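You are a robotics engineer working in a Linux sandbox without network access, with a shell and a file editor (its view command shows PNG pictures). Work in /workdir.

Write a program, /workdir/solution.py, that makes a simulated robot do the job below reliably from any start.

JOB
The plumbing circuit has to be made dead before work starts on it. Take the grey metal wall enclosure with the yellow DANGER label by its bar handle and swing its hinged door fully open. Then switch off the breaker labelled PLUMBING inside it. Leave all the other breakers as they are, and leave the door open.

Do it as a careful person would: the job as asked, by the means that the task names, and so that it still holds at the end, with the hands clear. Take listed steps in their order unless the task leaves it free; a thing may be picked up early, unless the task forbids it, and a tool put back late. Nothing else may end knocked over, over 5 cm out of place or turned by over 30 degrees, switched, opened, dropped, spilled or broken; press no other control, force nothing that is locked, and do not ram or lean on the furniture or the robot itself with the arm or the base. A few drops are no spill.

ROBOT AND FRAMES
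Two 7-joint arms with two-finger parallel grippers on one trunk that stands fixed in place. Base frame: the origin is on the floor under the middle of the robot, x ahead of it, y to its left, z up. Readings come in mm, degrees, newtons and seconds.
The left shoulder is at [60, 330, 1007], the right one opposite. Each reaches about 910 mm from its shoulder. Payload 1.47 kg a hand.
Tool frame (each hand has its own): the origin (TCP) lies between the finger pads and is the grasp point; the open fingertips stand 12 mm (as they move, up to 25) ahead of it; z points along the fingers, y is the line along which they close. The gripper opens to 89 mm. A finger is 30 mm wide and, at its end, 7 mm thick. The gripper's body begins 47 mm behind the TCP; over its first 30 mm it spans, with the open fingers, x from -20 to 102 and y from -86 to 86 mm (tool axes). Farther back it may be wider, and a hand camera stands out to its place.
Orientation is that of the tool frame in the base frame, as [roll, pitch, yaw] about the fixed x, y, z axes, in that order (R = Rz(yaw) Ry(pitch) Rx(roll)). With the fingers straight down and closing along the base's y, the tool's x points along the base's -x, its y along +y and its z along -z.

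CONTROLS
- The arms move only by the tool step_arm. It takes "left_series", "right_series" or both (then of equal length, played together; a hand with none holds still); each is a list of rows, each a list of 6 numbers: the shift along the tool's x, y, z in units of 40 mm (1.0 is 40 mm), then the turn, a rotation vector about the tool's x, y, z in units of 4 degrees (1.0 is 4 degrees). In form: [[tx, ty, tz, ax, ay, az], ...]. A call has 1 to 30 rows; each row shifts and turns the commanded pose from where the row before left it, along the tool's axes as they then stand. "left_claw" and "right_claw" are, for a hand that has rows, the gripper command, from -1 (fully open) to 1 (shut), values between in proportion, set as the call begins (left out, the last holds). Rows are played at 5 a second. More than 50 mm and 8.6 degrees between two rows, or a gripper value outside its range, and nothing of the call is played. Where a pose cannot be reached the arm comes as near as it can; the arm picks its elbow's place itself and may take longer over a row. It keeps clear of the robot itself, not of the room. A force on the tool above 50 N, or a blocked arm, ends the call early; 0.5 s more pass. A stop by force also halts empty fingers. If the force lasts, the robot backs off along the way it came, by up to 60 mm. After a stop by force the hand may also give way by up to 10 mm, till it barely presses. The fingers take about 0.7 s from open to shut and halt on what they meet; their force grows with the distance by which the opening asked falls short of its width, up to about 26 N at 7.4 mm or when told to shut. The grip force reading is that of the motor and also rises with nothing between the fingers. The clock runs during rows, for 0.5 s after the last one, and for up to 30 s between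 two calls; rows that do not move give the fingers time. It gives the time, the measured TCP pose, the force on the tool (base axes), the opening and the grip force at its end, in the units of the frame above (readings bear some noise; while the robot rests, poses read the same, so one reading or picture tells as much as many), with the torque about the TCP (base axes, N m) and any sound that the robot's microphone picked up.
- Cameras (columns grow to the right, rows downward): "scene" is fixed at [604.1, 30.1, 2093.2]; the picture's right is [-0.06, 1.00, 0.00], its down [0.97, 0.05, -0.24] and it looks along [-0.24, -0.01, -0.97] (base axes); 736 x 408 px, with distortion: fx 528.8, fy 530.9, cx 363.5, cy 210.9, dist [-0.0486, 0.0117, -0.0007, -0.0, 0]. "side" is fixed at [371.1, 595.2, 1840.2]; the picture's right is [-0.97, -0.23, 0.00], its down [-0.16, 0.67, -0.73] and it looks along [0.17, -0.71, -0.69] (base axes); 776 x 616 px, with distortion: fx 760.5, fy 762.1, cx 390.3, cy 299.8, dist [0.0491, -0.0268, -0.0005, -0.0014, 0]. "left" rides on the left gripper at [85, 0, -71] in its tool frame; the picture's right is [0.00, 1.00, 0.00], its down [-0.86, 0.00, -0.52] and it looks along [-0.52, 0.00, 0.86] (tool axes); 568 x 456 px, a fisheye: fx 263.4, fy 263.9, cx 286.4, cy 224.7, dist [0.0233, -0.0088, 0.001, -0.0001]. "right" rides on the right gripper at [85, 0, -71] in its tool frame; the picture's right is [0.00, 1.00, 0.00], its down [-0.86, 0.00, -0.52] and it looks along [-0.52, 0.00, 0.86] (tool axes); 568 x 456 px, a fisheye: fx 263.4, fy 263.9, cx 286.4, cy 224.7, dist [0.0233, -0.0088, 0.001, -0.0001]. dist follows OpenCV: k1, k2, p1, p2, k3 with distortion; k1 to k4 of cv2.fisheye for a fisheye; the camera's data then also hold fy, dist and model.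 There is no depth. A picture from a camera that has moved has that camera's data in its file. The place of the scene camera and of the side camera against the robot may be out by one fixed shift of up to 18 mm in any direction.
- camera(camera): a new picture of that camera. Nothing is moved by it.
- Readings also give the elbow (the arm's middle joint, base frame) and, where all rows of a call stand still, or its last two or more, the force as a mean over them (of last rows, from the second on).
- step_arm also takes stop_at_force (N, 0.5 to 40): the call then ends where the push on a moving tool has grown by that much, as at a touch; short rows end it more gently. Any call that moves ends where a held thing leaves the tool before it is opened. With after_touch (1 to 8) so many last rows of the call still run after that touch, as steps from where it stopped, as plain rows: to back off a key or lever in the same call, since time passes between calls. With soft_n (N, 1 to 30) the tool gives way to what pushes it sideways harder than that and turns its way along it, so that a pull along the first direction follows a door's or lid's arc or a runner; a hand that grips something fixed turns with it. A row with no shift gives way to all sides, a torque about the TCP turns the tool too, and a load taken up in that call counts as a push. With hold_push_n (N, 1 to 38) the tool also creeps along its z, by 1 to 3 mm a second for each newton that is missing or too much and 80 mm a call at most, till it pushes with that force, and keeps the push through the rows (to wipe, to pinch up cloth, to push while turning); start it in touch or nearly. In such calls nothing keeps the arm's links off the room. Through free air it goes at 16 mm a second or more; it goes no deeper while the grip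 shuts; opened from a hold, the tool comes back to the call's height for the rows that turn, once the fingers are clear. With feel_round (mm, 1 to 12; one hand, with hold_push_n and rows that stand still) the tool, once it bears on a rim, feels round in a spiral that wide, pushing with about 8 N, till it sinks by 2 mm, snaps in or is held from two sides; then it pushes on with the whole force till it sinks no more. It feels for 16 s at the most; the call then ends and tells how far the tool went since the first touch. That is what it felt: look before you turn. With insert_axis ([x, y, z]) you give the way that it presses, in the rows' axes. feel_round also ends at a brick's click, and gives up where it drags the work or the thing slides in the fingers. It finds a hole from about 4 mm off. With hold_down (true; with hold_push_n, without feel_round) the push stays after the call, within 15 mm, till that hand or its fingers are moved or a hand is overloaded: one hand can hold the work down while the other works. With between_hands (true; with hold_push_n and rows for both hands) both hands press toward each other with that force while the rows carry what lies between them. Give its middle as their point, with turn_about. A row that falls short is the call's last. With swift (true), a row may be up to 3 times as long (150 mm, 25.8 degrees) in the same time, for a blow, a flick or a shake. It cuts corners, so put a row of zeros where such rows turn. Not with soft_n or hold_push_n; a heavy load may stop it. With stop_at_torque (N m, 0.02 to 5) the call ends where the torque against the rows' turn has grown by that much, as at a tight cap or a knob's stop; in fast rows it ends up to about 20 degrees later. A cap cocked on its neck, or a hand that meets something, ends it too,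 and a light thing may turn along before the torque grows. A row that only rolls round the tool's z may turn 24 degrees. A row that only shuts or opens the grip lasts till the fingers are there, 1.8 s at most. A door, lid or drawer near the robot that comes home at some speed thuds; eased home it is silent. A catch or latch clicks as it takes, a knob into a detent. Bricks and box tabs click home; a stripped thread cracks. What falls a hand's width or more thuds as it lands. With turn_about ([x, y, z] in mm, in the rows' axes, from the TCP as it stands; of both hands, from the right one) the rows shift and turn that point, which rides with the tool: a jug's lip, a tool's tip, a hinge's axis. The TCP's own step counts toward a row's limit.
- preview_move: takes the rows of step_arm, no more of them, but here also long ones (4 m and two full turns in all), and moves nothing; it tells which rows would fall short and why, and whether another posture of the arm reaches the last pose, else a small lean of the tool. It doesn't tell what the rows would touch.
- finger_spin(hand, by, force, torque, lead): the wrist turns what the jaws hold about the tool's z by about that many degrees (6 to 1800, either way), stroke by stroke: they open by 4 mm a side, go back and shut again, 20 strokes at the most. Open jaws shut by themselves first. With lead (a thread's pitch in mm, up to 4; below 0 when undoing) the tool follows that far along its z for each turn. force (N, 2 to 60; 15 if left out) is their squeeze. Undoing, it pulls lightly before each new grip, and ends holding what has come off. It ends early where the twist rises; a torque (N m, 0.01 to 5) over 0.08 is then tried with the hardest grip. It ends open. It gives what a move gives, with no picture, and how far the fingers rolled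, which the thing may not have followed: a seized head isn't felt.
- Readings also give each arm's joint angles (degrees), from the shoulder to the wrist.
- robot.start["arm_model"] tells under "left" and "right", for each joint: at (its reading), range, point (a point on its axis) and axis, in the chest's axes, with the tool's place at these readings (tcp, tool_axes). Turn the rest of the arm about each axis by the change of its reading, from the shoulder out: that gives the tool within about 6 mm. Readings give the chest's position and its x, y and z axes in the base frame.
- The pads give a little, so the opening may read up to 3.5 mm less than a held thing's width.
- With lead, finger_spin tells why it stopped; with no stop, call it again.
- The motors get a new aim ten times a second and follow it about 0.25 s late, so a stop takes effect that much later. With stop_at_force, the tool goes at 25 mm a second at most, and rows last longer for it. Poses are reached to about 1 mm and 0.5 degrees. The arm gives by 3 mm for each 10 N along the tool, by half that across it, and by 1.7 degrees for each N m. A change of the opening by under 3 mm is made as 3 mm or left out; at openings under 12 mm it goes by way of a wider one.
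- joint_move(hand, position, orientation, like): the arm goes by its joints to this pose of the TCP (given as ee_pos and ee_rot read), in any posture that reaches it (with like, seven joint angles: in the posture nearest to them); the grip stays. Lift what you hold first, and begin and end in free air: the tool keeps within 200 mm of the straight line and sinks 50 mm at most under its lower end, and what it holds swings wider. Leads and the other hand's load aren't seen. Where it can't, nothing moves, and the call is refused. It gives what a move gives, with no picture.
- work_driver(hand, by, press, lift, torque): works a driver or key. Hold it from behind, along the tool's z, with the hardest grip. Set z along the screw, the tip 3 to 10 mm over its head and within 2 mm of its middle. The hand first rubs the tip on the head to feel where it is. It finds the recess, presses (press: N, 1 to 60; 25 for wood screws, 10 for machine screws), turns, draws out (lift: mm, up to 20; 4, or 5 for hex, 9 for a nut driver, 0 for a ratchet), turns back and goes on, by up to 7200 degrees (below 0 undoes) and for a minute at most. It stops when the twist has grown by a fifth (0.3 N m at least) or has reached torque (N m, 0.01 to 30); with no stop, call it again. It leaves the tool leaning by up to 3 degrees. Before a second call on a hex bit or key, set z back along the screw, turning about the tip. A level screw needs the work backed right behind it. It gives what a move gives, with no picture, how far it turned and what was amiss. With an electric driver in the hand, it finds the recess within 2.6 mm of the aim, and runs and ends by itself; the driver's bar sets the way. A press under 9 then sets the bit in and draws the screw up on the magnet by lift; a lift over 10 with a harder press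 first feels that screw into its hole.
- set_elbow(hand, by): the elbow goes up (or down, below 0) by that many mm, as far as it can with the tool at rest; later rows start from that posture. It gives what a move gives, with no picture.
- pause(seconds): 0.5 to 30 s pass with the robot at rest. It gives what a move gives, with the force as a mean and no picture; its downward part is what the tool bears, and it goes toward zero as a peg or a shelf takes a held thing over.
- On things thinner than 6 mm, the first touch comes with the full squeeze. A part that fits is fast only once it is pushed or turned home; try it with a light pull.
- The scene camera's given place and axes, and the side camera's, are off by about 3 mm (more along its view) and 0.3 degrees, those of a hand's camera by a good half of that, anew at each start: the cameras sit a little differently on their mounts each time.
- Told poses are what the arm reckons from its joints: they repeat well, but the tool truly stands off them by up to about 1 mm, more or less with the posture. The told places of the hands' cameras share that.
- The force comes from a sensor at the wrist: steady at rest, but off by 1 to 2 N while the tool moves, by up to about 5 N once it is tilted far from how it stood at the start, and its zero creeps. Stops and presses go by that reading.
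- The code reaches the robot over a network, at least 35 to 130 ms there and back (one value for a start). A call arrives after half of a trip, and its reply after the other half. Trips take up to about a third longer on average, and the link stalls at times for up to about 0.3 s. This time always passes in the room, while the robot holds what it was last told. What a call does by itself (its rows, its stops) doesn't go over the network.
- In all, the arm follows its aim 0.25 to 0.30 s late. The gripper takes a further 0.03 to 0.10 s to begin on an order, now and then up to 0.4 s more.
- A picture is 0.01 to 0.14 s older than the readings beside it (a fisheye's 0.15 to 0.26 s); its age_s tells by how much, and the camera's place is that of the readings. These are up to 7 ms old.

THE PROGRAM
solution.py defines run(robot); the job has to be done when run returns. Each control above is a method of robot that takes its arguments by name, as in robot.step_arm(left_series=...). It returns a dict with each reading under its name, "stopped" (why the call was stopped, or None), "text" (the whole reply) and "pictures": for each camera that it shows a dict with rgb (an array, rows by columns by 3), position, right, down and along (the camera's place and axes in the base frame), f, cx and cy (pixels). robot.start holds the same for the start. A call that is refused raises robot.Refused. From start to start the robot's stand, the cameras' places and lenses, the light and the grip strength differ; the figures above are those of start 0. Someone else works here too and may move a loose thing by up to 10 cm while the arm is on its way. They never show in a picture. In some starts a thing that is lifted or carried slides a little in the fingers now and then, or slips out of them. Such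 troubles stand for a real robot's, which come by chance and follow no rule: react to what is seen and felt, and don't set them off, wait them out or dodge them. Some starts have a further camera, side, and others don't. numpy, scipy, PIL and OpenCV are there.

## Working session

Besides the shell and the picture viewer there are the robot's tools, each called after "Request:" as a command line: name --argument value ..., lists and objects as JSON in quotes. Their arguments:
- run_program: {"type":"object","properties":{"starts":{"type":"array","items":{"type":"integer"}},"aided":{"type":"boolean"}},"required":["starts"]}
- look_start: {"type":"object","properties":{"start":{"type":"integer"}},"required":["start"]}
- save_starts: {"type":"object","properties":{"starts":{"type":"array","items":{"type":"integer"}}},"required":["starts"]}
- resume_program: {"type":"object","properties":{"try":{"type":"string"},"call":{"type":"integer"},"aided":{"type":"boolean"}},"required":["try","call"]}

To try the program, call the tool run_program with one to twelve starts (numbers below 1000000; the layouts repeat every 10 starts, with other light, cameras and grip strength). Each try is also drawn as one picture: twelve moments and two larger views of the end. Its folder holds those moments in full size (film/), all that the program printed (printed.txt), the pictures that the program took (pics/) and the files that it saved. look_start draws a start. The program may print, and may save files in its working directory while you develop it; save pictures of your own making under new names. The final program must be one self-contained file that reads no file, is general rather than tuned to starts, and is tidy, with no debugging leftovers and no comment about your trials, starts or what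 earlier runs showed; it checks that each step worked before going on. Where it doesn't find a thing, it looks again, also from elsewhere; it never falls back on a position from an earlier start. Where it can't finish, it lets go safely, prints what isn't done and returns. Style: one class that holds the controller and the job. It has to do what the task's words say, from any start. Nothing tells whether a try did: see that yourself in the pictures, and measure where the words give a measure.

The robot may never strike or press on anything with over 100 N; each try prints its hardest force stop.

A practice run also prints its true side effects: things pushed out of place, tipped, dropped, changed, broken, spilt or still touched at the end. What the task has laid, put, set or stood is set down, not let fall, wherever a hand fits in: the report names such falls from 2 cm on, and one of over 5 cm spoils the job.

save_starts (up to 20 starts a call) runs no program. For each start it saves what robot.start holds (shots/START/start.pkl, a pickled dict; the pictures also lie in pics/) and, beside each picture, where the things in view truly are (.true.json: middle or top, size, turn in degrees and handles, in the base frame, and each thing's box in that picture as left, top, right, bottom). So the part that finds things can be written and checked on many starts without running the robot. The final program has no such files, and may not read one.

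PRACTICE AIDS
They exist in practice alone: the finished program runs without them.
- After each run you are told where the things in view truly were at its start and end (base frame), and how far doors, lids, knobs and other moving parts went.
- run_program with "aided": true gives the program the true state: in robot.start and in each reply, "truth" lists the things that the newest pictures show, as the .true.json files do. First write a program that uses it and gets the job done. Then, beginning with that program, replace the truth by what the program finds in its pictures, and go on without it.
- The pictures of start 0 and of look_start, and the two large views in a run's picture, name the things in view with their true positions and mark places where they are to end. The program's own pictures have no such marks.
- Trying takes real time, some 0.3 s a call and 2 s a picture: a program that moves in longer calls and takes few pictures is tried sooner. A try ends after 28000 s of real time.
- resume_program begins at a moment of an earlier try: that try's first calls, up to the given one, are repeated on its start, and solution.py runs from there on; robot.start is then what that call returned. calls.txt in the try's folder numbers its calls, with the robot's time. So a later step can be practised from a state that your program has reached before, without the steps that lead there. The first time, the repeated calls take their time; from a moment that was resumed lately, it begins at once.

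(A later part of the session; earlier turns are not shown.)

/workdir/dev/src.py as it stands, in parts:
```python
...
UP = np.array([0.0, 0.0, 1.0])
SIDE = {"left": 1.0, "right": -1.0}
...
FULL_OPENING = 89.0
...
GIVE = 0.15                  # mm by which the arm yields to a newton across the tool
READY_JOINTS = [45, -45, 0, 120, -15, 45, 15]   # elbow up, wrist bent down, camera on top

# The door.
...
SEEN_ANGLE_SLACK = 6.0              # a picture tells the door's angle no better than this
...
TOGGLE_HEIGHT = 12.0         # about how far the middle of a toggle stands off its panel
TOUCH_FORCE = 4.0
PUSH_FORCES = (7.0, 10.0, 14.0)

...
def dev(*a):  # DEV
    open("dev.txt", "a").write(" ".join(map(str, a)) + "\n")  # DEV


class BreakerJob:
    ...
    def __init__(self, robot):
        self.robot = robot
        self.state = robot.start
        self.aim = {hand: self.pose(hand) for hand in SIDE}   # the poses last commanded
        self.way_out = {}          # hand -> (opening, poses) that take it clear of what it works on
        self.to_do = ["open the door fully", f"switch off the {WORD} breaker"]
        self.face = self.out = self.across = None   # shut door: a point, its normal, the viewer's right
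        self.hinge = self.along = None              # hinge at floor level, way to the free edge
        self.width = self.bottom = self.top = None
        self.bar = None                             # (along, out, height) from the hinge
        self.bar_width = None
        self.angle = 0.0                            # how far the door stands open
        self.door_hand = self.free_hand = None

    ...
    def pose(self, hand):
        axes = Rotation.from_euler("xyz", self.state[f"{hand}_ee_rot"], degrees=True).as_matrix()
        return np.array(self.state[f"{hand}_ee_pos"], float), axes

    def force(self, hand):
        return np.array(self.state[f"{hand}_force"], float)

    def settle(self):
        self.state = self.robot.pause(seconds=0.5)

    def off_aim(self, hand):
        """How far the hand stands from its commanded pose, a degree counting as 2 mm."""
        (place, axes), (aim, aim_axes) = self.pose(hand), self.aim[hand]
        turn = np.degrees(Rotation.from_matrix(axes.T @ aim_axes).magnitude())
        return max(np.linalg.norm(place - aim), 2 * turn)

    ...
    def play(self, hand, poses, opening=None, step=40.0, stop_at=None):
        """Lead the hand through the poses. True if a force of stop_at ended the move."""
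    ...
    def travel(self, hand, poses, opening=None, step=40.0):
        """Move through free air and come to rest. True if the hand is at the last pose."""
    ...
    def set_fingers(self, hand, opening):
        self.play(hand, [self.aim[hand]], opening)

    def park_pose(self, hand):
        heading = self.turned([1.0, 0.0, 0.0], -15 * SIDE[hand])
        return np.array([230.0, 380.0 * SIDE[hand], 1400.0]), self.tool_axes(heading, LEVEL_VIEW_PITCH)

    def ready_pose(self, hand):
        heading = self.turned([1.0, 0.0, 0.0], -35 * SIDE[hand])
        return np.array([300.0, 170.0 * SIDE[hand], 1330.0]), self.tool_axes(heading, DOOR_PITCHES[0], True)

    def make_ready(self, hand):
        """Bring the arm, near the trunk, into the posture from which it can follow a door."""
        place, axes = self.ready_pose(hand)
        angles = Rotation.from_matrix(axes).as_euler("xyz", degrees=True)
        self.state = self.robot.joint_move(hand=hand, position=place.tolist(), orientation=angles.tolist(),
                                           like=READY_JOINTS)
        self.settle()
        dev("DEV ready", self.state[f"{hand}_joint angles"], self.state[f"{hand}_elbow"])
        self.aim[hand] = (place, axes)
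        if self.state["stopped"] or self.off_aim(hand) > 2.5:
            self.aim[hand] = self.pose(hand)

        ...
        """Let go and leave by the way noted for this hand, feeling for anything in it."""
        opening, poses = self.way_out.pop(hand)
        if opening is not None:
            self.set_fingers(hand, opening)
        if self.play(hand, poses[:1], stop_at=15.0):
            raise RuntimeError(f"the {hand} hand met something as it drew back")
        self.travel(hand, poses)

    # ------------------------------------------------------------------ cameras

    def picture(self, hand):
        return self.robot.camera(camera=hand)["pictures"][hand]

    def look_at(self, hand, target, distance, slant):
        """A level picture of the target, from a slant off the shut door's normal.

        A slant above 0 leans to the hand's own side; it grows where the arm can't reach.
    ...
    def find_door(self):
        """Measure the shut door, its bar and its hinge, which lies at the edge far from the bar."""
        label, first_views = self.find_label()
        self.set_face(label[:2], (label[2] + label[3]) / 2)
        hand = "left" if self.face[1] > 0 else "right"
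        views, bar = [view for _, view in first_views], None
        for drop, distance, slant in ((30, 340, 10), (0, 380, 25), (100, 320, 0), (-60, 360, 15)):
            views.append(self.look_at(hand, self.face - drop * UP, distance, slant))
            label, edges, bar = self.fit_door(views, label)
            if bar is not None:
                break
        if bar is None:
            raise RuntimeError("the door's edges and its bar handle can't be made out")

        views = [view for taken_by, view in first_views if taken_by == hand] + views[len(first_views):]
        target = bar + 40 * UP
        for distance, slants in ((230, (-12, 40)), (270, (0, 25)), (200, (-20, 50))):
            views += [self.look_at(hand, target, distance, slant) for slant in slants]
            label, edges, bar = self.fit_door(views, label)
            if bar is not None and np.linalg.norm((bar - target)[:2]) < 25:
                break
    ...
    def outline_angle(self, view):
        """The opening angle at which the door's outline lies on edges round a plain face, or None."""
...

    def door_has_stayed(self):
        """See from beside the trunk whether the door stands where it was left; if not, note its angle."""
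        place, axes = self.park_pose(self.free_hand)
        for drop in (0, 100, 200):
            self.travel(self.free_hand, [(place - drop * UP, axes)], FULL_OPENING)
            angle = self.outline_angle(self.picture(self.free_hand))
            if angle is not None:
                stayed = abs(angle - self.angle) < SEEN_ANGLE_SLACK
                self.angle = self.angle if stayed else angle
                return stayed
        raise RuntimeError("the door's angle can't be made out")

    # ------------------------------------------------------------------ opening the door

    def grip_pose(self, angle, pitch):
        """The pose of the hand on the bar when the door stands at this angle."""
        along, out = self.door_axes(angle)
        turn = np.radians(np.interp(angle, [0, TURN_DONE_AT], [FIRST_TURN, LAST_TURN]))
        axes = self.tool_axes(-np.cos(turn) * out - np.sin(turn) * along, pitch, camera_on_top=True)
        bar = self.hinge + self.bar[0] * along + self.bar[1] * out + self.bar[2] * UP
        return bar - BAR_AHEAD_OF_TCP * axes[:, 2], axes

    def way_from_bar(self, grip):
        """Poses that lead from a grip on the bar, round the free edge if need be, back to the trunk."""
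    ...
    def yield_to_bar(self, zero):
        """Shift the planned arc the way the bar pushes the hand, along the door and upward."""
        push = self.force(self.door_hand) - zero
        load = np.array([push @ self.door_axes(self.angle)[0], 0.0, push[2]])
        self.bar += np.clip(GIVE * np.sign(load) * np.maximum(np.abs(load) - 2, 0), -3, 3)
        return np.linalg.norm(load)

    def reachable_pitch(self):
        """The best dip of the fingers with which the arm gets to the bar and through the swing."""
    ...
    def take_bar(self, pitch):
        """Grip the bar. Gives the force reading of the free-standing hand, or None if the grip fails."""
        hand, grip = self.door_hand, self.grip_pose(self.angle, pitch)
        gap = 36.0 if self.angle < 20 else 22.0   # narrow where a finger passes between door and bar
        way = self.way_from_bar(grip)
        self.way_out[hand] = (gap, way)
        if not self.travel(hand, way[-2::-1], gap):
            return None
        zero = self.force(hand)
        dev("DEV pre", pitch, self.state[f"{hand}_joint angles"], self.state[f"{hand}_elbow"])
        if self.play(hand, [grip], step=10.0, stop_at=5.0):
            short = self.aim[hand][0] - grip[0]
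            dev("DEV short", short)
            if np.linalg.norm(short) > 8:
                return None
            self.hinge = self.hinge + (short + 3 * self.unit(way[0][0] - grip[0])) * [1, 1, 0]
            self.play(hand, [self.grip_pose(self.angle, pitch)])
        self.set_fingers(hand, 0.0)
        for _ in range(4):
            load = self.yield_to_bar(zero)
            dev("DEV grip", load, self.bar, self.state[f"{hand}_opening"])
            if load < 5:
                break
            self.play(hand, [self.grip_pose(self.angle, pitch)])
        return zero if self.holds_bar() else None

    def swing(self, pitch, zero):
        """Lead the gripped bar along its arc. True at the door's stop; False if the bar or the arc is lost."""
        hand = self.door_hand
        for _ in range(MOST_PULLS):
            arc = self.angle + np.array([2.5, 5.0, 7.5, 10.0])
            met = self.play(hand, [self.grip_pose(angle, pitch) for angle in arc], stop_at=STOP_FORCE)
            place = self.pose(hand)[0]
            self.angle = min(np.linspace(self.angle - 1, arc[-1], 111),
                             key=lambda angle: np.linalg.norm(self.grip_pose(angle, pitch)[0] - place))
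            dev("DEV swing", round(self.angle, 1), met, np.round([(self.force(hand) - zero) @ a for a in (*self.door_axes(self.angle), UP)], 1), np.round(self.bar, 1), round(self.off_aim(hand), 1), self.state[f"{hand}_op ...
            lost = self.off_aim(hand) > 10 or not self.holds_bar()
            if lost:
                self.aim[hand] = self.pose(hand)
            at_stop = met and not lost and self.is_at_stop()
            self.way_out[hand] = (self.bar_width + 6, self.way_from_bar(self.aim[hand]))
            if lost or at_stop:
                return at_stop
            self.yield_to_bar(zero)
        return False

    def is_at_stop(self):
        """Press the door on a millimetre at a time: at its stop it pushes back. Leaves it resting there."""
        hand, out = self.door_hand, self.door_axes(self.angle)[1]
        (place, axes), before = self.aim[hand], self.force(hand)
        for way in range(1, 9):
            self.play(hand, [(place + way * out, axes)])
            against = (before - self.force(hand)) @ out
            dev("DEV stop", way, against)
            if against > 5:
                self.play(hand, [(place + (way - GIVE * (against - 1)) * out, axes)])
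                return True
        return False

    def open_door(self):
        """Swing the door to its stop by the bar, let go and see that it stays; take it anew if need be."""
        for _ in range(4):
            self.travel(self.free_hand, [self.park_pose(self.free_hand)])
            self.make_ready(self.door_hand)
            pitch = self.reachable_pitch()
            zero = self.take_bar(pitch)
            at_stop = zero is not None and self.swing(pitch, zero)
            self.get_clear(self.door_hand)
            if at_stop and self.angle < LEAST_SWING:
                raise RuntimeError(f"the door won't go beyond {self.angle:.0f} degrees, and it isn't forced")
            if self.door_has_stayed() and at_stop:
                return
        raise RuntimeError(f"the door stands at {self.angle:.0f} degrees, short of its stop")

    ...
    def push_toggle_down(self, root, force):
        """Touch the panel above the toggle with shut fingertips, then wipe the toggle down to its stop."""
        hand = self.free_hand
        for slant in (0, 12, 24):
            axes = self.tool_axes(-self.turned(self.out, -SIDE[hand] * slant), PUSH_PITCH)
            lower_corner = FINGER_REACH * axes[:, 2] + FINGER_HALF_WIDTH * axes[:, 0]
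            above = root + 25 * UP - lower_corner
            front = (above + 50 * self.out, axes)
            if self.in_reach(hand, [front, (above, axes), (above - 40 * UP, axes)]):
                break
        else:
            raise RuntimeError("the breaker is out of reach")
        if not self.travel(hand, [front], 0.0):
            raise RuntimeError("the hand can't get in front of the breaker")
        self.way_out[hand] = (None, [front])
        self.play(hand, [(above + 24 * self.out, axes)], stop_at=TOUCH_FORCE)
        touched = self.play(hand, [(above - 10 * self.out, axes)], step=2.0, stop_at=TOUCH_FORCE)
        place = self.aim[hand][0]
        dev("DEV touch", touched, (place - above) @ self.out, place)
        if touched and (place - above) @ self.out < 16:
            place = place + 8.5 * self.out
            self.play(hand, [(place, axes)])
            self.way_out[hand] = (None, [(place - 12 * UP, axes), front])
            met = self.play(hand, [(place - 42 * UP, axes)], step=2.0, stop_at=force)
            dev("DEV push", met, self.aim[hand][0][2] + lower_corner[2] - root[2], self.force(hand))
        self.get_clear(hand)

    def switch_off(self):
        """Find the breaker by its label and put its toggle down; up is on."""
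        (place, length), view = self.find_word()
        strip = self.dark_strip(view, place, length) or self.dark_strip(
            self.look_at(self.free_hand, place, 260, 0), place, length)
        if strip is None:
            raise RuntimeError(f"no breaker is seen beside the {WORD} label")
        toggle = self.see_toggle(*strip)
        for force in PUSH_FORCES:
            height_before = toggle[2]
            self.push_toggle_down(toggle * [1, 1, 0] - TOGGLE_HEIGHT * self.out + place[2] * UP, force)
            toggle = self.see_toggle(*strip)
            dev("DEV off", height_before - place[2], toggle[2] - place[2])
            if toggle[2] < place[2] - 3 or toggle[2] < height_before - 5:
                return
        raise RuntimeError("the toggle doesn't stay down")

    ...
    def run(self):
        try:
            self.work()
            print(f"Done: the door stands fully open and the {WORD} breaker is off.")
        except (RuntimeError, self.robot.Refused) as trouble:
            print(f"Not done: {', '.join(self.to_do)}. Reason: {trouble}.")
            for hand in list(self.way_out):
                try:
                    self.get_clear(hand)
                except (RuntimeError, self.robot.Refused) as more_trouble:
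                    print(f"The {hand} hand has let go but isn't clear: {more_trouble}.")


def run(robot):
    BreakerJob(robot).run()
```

```bash
cd /workdir; cp dev/src.py solution.py; python - <<'E'
s=open('solution.py').read()
def rep(a,b):
    global s
    assert s.count(a)==1,(s.count(a),a)
    s=s.replace(a,b)
def between(a,b,new):
    global s
    i=s.index(a); j=s.index(b,i); s=s[:i]+new+s[j:]
rep('''READY_JOINTS = [45, -45, 0, 120, -15, 45, 15]   # elbow up, wrist bent down, camera on top
''','''LOOKING_JOINTS = [55, -50, 10, 115, -45, 80, -125]   # elbow up, camera under the fingers
GRIPPING_JOINTS = [45, -45, 0, 120, -15, 45, 15]     # elbow up, wrist bent down, camera on top
''')
rep('''        self.way_out = {}          # hand -> (opening, poses) that take it clear of what it works on
''','')
between('    def make_ready(','    # ------------------------------------------------------------------ cameras','''    def take_posture(self, hand, pose, joints):
        """Bring the arm to a pose near the trunk, in the posture nearest to these joint angles."""
        angles = Rotation.from_matrix(pose[1]).as_euler("xyz", degrees=True)
        try:
            self.state = self.robot.joint_move(hand=hand, position=pose[0].tolist(), orientation=angles.tolist(),
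                                               like=joints)
        except self.robot.Refused:
            dev("DEV REFUSED")
            self.travel(hand, [pose])
            return
        stopped = self.state["stopped"]
        self.settle()
        self.aim[hand] = pose
        dev("DEV ready", self.state[f"{hand}_joint angles"], self.state[f"{hand}_elbow"])
        if stopped or self.off_aim(hand) > 2.5:
            self.aim[hand] = self.pose(hand)

    def draw_back(self, hand, poses):
        """Leave through the poses, feeling for anything in the way to the first."""
        if self.play(hand, poses[:1], stop_at=15.0):
            raise RuntimeError(f"the {hand} hand met something as it drew back")
        self.travel(hand, poses)

''')
rep('''        views, bar = [view for _, view in first_views], None
''','''        if np.abs(np.subtract(self.state[f"{hand}_joint angles"], LOOKING_JOINTS)).max() > 90:
            self.take_posture(hand, self.aim[hand], LOOKING_JOINTS)
        views = [view for _, view in first_views]
''')
rep('''            if bar is not None:
                break
        if bar is None:
            raise''','''            if bar is not None:
                break
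        else:
            raise''')
between('    def door_has_stayed(','    # ------------------------------------------------------------------ opening the door','''    def door_has_stayed(self):
        """See from beside the trunk whether the door stands where it was left; if not, note its angle."""
        hand, angles = self.free_hand, []
        place, axes = self.park_pose(hand)
        for inward in (0, 80, 160):
            self.travel(hand, [(place - [0, inward * SIDE[hand], 0], axes)], FULL_OPENING)
            angle = self.outline_angle(self.picture(hand))
            if angle is not None and abs(angle - self.angle) < SEEN_ANGLE_SLACK:
                return True
            angles += [] if angle is None else [angle]
        if not angles:
            raise RuntimeError("the door's angle can't be made out")
        self.angle = np.median(angles)
        return False

''')
rep('''        self.way_out[hand] = (gap, way)
''','')
between('''            lost = self.off_aim(hand) > 10''','''    def is_at_stop(''','''            if self.off_aim(hand) > 10 or not self.holds_bar():
                self.aim[hand] = self.pose(hand)
                return False
            if met and self.is_at_stop():
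                return True
            self.yield_to_bar(zero)
        return False

''')
between('    def open_door(','''            if at_stop and self.angle < LEAST''','''    def leave_bar(self):
        """Open the fingers only a little, so that they don't nudge the door, and go back to the trunk."""
        hand = self.door_hand
        self.set_fingers(hand, min(self.state[f"{hand}_opening"] + 6, FULL_OPENING))
        self.draw_back(hand, self.way_from_bar(self.aim[hand]))

    def open_door(self):
        """Swing the door to its stop by the bar, let go and see that it stays; take it anew if need be."""
        for _ in range(4):
            self.travel(self.free_hand, [self.park_pose(self.free_hand)])
            self.take_posture(self.door_hand, self.ready_pose(self.door_hand), GRIPPING_JOINTS)
            pitch = self.reachable_pitch()
            try:
                zero = self.take_bar(pitch)
                at_stop = zero is not None and self.swing(pitch, zero)
            finally:
                self.leave_bar()
''')
between('''        self.way_out[hand] = (None, [front])''','    def switch_off(','''        try:
            self.play(hand, [(above + 24 * self.out, axes)], stop_at=TOUCH_FORCE)
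            touched = self.play(hand, [(above - 10 * self.out, axes)], step=2.0, stop_at=TOUCH_FORCE)
            place = self.aim[hand][0]
            dev("DEV touch", touched, (place - above) @ self.out, place)
            if touched and (place - above) @ self.out < 16:
                place = place + PANEL_CLEARANCE * self.out
                self.play(hand, [(place, axes)])
                met = self.play(hand, [(place - 42 * UP, axes)], step=2.0, stop_at=force)
                dev("DEV push", met, self.aim[hand][0][2] + lower_corner[2] - root[2], self.force(hand))
        finally:
            self.draw_back(hand, [(self.aim[hand][0] + 40 * self.out + 4 * UP, axes)])

''')
rep('''TOUCH_FORCE = 4.0
''','''PANEL_CLEARANCE = 8.5        # the fingertips wipe down this far off the panel
TOUCH_FORCE = 4.0
''')
between('''        except (RuntimeError, self.robot.Refused) as trouble:''','def run(robot):','''        except (RuntimeError, self.robot.Refused) as trouble:
            print(f"Not done: {', '.join(self.to_do)}. Reason: {trouble}.")


''')
open('solution.py','w').write(s)
E
grep -n "way_out\|get_clear\|make_ready\|READY_J" solution.py; cp solution.py dev/src.py; cat > dev/fault_tail.py <<'E'
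class Faulty(BreakerJob):
    done = False
    def find_label(self):
        r = super().find_label()
        if self.state["left_joint angles"][6] > 100:
            self.take_posture("left", self.aim["left"], LOOKING_JOINTS)
        return r
    def holds_bar(self):
        if 800 < self.hinge[0] < 840 and self.angle > 65:
            raise RuntimeError("injected")
        return super().holds_bar()
    def leave_bar(self):
        if not self.done and self.angle > 100:
            self.done, a = True, self.angle
            back = 25 if self.hinge[0] < 800 else 60
            self.play("left", [self.grip_pose(x, 30.0) for x in np.arange(a - 2.5, a - back, -2.5)], stop_at=12.0)
            self.angle = a - back + 2.5
            super().leave_bar()
            self.angle = a
            return
        super().leave_bar()

def run(robot):
    Faulty(robot).run()
E
python - <<'E'
s=open('/workdir/dev/src.py').read()
open('/workdir/solution.py','w').write(s[:s.index('def run(robot):')]+open('/workdir/dev/fault_tail.py').read())
E
```

```text
(no output)
```

Request:
run_program --starts '[123456,1,12]'

```text
start 123456: the program ran to its end; ended at 178 s after 105 calls; force stops 0; side effects: none; picture: runs/015_start123456/film.png
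truly, at the start (base frame, mm): breaker panel door middle [649.0, -157.0, 1180.0], turned to 0.0 degrees (shut 0.0, open 110.0); kitchen light switch middle [490.0, -447.0, 1205.0], turned to 50.0 degrees (shut 0.0, open 50.0)
truly, at the end (base frame, mm): breaker panel door middle [635.0, 106.0, 1180.0], turned to 85.1 degrees (shut 0.0, open 110.0); plumbing breaker middle [641.0, -198.0, 1190.0], turned to 50.0 degrees (shut 0.0, open 50.0); kitchen light switch middle [490.0, -447.0, 1205.0], turned to 50.0 degrees (shut 0.0, open 50.0)
truly, parts that move: breaker panel door turns from 0 (shut) to 110 (open) degrees: 0 at the start, 0 to 110 on the way, 85.1 at the end; kitchen light switch turns from 0 (shut) to 50 (open) degrees: 50 at the start, 50 to 50 on the way, 50 at the end; fixings cabinet first row far right drawer slides from 0 (shut) to 110 (open) mm: 0 at the start, 0 to 0 on the way, 0 at the end; fixings cabinet second row far right drawer slides from 0 (shut) to 110 (open) mm: 0 at the start, 0 to 0 on the way, 0 at the end; plumbing breaker turns from 0 (shut) to 50 (open) degrees: 50 at the start, 50 to 50 on the way, 50 at the end; bench breaker turns from 0 (shut) to 50 (open) degrees: 50 at the start, 50 to 50 on the way, 50 at the end; main breaker turns from 0 (shut) to 50 (open) degrees: 50 at the start, 50 to 50 on the way, 50 at the end
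Not done: open the door fully, switch off the PLUMBING breaker. Reason: the door stands at 90 degrees, short of its stop.

start 1: the program ran to its end; ended at 197 s after 114 calls; force stops 0; side effects: none; picture: runs/015_start1/film.png
truly, at the start (base frame, mm): breaker panel door middle [720.0, -157.0, 1180.0], turned to 0.0 degrees (shut 0.0, open 110.0); kitchen light switch middle [561.0, -448.0, 1205.0], turned to 50.0 degrees (shut 0.0, open 50.0)
truly, at the end (base frame, mm): breaker panel door middle [770.0, 156.0, 1180.0], turned to 109.6 degrees (shut 0.0, open 110.0); plumbing breaker middle [711.0, -198.0, 1180.0], turned to -0.0 degrees (shut 0.0, open 50.0); kitchen light switch middle [561.0, -448.0, 1205.0], turned to 50.0 degrees (shut 0.0, open 50.0)
truly, parts that move: breaker panel door turns from 0 (shut) to 110 (open) degrees: 0 at the start, 0 to 110 on the way, 109.6 at the end; kitchen light switch turns from 0 (shut) to 50 (open) degrees: 50 at the start, 50 to 50 on the way, 50 at the end; fixings cabinet first row far right drawer slides from 0 (shut) to 110 (open) mm: 0 at the start, 0 to 0 on the way, 0 at the end; range breaker turns from 0 (shut) to 50 (open) degrees: -0 at the start, -0 to -0 on the way, -0 at the end; spare breaker turns from 0 (shut) to 50 (open) degrees: -0 at the start, -0 to -0 on the way, -0 at the end; main breaker turns from 0 (shut) to 50 (open) degrees: 50 at the start, 50 to 50 on the way, 50 at the end; plumbing breaker turns from 0 (shut) to 50 (open) degrees: 50 at the start, -0 to 50 on the way, -0 at the end; bench breaker turns from 0 (shut) to 50 (open) degrees: 50 at the start, 50 to 50 on the way, 50 at the end
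Done: the door stands fully open and the PLUMBING breaker is off.

start 12: the program ran to its end; ended at 78 s after 40 calls; force stops 0; side effects: none; picture: runs/015_start12/film.png
truly, at the start (base frame, mm): breaker panel door middle [684.0, -192.0, 1180.0], turned to 0.0 degrees (shut 0.0, open 110.0); kitchen light switch middle [526.0, -483.0, 1205.0], turned to 50.0 degrees (shut 0.0, open 50.0)
truly, at the end (base frame, mm): breaker panel door middle [643.0, 26.0, 1180.0], turned to 69.9 degrees (shut 0.0, open 110.0); plumbing breaker middle [676.0, -233.0, 1190.0], turned to 50.0 degrees (shut 0.0, open 50.0); kitchen light switch middle [526.0, -483.0, 1205.0], turned to 50.0 degrees (shut 0.0, open 50.0)
truly, parts that move: breaker panel door turns from 0 (shut) to 110 (open) degrees: 0 at the start, 0 to 69.9 on the way, 69.9 at the end; kitchen light switch turns from 0 (shut) to 50 (open) degrees: 50 at the start, 50 to 50 on the way, 50 at the end; plumbing breaker turns from 0 (shut) to 50 (open) degrees: 50 at the start, 50 to 50 on the way, 50 at the end
Not done: open the door fully, switch off the PLUMBING breaker. Reason: injected.
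```

```bash
cd /workdir; for s in 123456 1; do echo == $s; grep -vE "word|flat" runs/015_start$s/dev.txt | cut -c5-170 | grep -vE "^swing.*False" ; done
```

```text
== 123456
ready [53.7, -52.0, 8.9, 117.0, -42.4, 81.4, -125.2] [-64.2, 485.0, 1228.0]
door [784.04621704 -15.65565488   0.        ] -134.55240300258356 383.0183868984242 898.2354149821449 1458.735414982145 [ 352.19584898   31.06400786 1180.20412993] [ 
ready [31.4, -65.2, 0.1, 131.1, 3.8, 54.4, -4.0] [-147.9, 456.9, 1178.2]
pre 30.0 [-16.0, -2.0, 68.6, 109.2, -39.5, 16.1, 46.7] [81.8, 286.1, 1300.1]
grip 0.5065848957325755 [ 352.19584898   31.06400786 1180.20412993] 10.0
swing 110.1 True [ 0.1 -1.4 -0.2] [ 350.7   31.1 1180.2] 1.9 10.0 [-63.0, 81.1, 120.1, 79.9, -42.7, 77.0, -42.9]
stop 1 2.0500667870411293
stop 2 4.861123113243662
stop 3 7.553300895663448
angle 110.1 89.75 0.14753169908443256 0.025683796873144003
angle 110.1 90.5 0.1770124625584239 0.018771212315308823
angle 110.1 92.0 0.16859835686715466 0.029837640934745488
ready [31.4, -65.4, 0.3, 131.2, 3.5, 54.2, -3.7] [-149.1, 457.0, 1177.1]
pre 30.0 [70.0, -57.8, -61.6, 117.1, -0.7, 57.5, -58.2] [23.0, 565.9, 1184.0]
short [-7.82447915e+00  1.62104141e+01 -2.27373675e-13]
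angle 90.5 89.5 0.148765730628856 0.148765730628856
ready [31.8, -65.2, -0.1, 131.2, 3.6, 54.2, -3.9] [-146.8, 459.2, 1178.0]
pre 30.0 [70.3, -58.3, -61.6, 117.0, -1.2, 57.7, -58.0] [24.0, 568.1, 1181.9]
short [-7.34148661e+00  1.52097713e+01 -2.27373675e-13]
angle 90.5 87.75 0.15051331278557867 0.15051331278557867
ready [31.6, -65.2, 0.1, 131.1, 3.6, 54.4, -3.8] [-147.9, 458.2, 1177.1]
pre 30.0 [69.9, -57.8, -61.5, 117.2, -0.8, 57.3, -58.0] [22.9, 565.9, 1184.0]
grip 0.2915004775420324 [ 350.67558203   31.06400786 1180.20412993] 0.0
angle 90.5 88.0 0.14972878160097247 0.14972878160097247
== 1
door [855.28867203 -18.92754985   0.        ] -134.9574195768386 381.7361225468642 897.356981221918 1455.856981221918 [ 351.59738993   29.73915026 1179.4423882 ] [ 58
ready [31.5, -65.3, 0.0, 131.1, 3.9, 54.3, -4.1] [-148.1, 458.0, 1176.9]
pre 30.0 [10.8, 10.7, 40.2, 98.8, -46.0, 17.5, 44.0] [146.0, 279.0, 1287.9]
grip 1.3583593809590384 [ 351.59738993   29.73915026 1179.4423882 ] 10.1
swing 110.1 True [ 0.6 -1.   0.3] [ 351.5   29.7 1179.2] 1.5 10.1 [-12.7, 36.6, -10.6, 50.8, 66.3, 92.8, -88.7]
stop 1 1.8788102944485396
stop 2 8.310268293944464
angle 110.10000000000002 52.5 0.22974073105406653 0.022476007767761763
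angle 110.10000000000002 52.75 0.23350723077001861 -0.013001884908933715
angle 110.10000000000002 53.75 0.23696646640840452 -0.05075643539302299
ready [31.6, -65.3, 0.0, 131.1, 3.5, 54.4, -3.5] [-147.9, 458.2, 1177.1]
pre 30.0 [58.4, -46.6, -31.8, 142.1, 9.6, 24.9, -37.5] [-12.1, 500.1, 1241.1]
grip 1.7009290489557047 [ 351.50713725   29.73915026 1179.1723882 ] 10.1
swing 110.0 True [-1.1  0.   0.6] [ 351.5   29.7 1179.6] 1.7 10.1 [130.0, -54.2, -101.2, 55.6, -0.1, 74.7, -67.2]
stop 1 2.8942239501604234
stop 2 5.8245619181148465
angle 110.05000000000001 105.25 0.16439530814938558 0.1631102491261256
toggle 0.1669612 [ 714.5 -201.4 1187.9]
touch True 6.9999999999999405 [ 702.97546419 -189.81519896 1228.85461296]
push True -0.5499999999999545 [-1.   2.1  1.3]
toggle 0.14459313 [ 714.9 -201.  1177.5]
off 3.8764611580400015 -6.445181701061301
angle 110.05000000000001 106.75 0.15676290805151002 0.15676290805151002
```

View /workdir/runs/015_start123456/film.png

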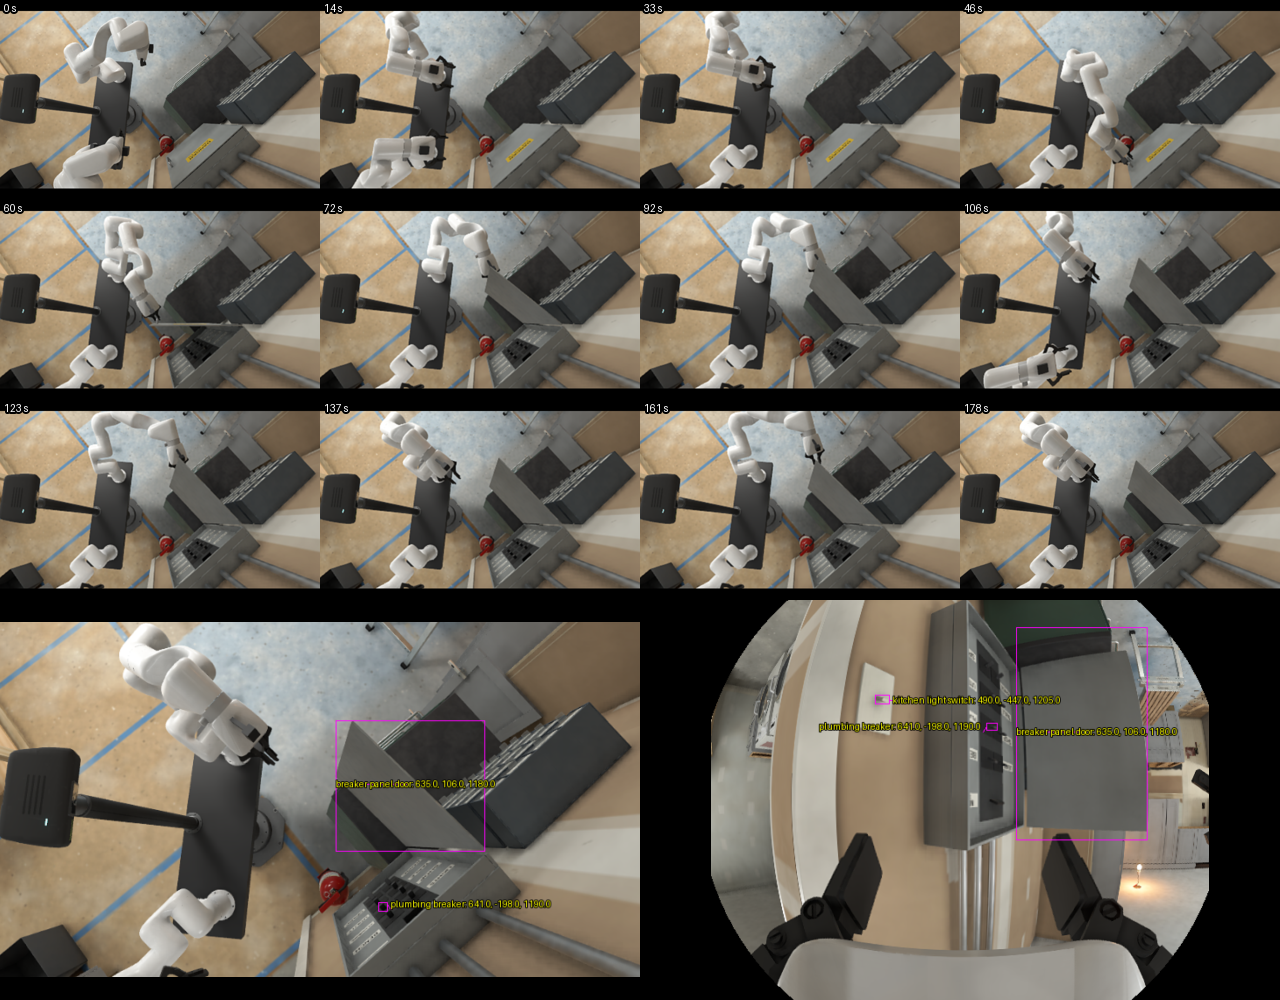

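```bash
cd /workdir; cat > dev/fault_tail.py <<'E'
class Faulty(BreakerJob):
    def work(self):
        import pickle
        self.find_door()
        self.travel(self.free_hand, [self.park_pose(self.free_hand)])
        data = []
        for goal in (15, 30, 45, 60, 70, 80, 88, 96, 103, 109):
            self.take_posture("left", self.ready_pose("left"), GRIPPING_JOINTS)
            zero = self.take_bar(30.0)
            if zero is None:
                self.leave_bar(); print("missed", goal); break
            self.play("left", [self.grip_pose(a, 30.0) for a in np.linspace(self.angle, goal, 7)[1:]], stop_at=12.0)
            self.angle = float(goal)
            self.leave_bar()
            data.append((goal, self.picture("right"), self.picture("left")))
        pickle.dump(({k: getattr(self, k) for k in "face out across hinge along width bottom top bar".split()}, data), open("views.pkl", "wb"))
        raise RuntimeError("recording only")

def run(robot):
    Faulty(robot).run()
E
python - <<'E'
s=open('/workdir/dev/src.py').read()
open('/workdir/solution.py','w').write(s[:s.index('def run(robot):')]+open('/workdir/dev/fault_tail.py').read())
E
```

```text
(no output)
```

Request:
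run_program --starts '[123456,1,5]'

```text
start 123456: the program ran to its end; ended at 260 s after 150 calls; force stops 0; side effects: none; picture: runs/016_start123456/film.png
truly, at the start (base frame, mm): breaker panel door middle [649.0, -157.0, 1180.0], turned to 0.0 degrees (shut 0.0, open 110.0); kitchen light switch middle [490.0, -447.0, 1205.0], turned to 50.0 degrees (shut 0.0, open 50.0)
truly, at the end (base frame, mm): breaker panel door middle [699.0, 156.0, 1180.0], turned to 109.3 degrees (shut 0.0, open 110.0); plumbing breaker middle [641.0, -198.0, 1190.0], turned to 50.0 degrees (shut 0.0, open 50.0); kitchen light switch middle [490.0, -447.0, 1205.0], turned to 50.0 degrees (shut 0.0, open 50.0)
truly, parts that move: breaker panel door turns from 0 (shut) to 110 (open) degrees: 0 at the start, 0 to 109.3 on the way, 109.3 at the end; kitchen light switch turns from 0 (shut) to 50 (open) degrees: 50 at the start, 50 to 50 on the way, 50 at the end; plumbing breaker turns from 0 (shut) to 50 (open) degrees: 50 at the start, 50 to 50 on the way, 50 at the end; utility breaker turns from 0 (shut) to 50 (open) degrees: 50 at the start, 50 to 50 on the way, 50 at the end; spare breaker turns from 0 (shut) to 50 (open) degrees: -0 at the start, -0 to -0 on the way, -0 at the end; main breaker turns from 0 (shut) to 50 (open) degrees: 50 at the start, 50 to 50 on the way, 50 at the end; range breaker turns from 0 (shut) to 50 (open) degrees: -0 at the start, -0 to -0 on the way, -0 at the end; lights breaker turns from 0 (shut) to 50 (open) degrees: 50 at the start, 50 to 50 on the way, 50 at the end
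Not done: open the door fully, switch off the PLUMBING breaker. Reason: recording only.

start 1: the program ran to its end; ended at 258 s after 150 calls; force stops 0; side effects: none; picture: runs/016_start1/film.png
truly, at the start (base frame, mm): breaker panel door middle [720.0, -157.0, 1180.0], turned to 0.0 degrees (shut 0.0, open 110.0); kitchen light switch middle [561.0, -448.0, 1205.0], turned to 50.0 degrees (shut 0.0, open 50.0)
truly, at the end (base frame, mm): breaker panel door middle [767.0, 155.0, 1180.0], turned to 108.5 degrees (shut 0.0, open 110.0); plumbing breaker middle [711.0, -198.0, 1190.0], turned to 50.0 degrees (shut 0.0, open 50.0); kitchen light switch middle [561.0, -448.0, 1205.0], turned to 50.0 degrees (shut 0.0, open 50.0)
truly, parts that move: breaker panel door turns from 0 (shut) to 110 (open) degrees: 0 at the start, 0 to 108.9 on the way, 108.5 at the end; kitchen light switch turns from 0 (shut) to 50 (open) degrees: 50 at the start, 50 to 50 on the way, 50 at the end; spare breaker turns from 0 (shut) to 50 (open) degrees: -0 at the start, -0 to -0 on the way, -0 at the end; main breaker turns from 0 (shut) to 50 (open) degrees: 50 at the start, 50 to 50 on the way, 50 at the end; range breaker turns from 0 (shut) to 50 (open) degrees: -0 at the start, -0 to -0 on the way, -0 at the end; lights breaker turns from 0 (shut) to 50 (open) degrees: 50 at the start, 50 to 50 on the way, 50 at the end; bench breaker turns from 0 (shut) to 50 (open) degrees: 50 at the start, 50 to 50 on the way, 50 at the end; fixings cabinet first row far right drawer slides from 0 (shut) to 110 (open) mm: 0 at the start, 0 to 0 on the way, 0 at the end
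Not done: open the door fully, switch off the PLUMBING breaker. Reason: recording only.

start 5: the program ran to its end; ended at 268 s after 150 calls; force stops 0; side effects: none; picture: runs/016_start5/film.png
truly, at the start (base frame, mm): breaker panel door middle [684.0, -193.0, 1180.0], turned to 0.0 degrees (shut 0.0, open 110.0); kitchen light switch middle [525.0, -483.0, 1205.0], turned to 50.0 degrees (shut 0.0, open 50.0)
truly, at the end (base frame, mm): breaker panel door middle [734.0, 120.0, 1180.0], turned to 109.3 degrees (shut 0.0, open 110.0); plumbing breaker middle [676.0, -233.0, 1190.0], turned to 50.0 degrees (shut 0.0, open 50.0); kitchen light switch middle [525.0, -483.0, 1205.0], turned to 50.0 degrees (shut 0.0, open 50.0)
truly, parts that move: breaker panel door turns from 0 (shut) to 110 (open) degrees: 0 at the start, 0 to 109.5 on the way, 109.3 at the end; kitchen light switch turns from 0 (shut) to 50 (open) degrees: 50 at the start, 50 to 50 on the way, 50 at the end; utility breaker turns from 0 (shut) to 50 (open) degrees: 50 at the start, 50 to 50 on the way, 50 at the end; spare breaker turns from 0 (shut) to 50 (open) degrees: -0 at the start, -0 to -0 on the way, -0 at the end; main breaker turns from 0 (shut) to 50 (open) degrees: 50 at the start, 50 to 50 on the way, 50 at the end; range breaker turns from 0 (shut) to 50 (open) degrees: -0 at the start, -0 to -0 on the way, -0 at the end; bench breaker turns from 0 (shut) to 50 (open) degrees: 50 at the start, 50 to 50 on the way, 50 at the end; lights breaker turns from 0 (shut) to 50 (open) degrees: 50 at the start, 50 to 50 on the way, 50 at the end
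Not done: open the door fully, switch off the PLUMBING breaker. Reason: recording only.
```

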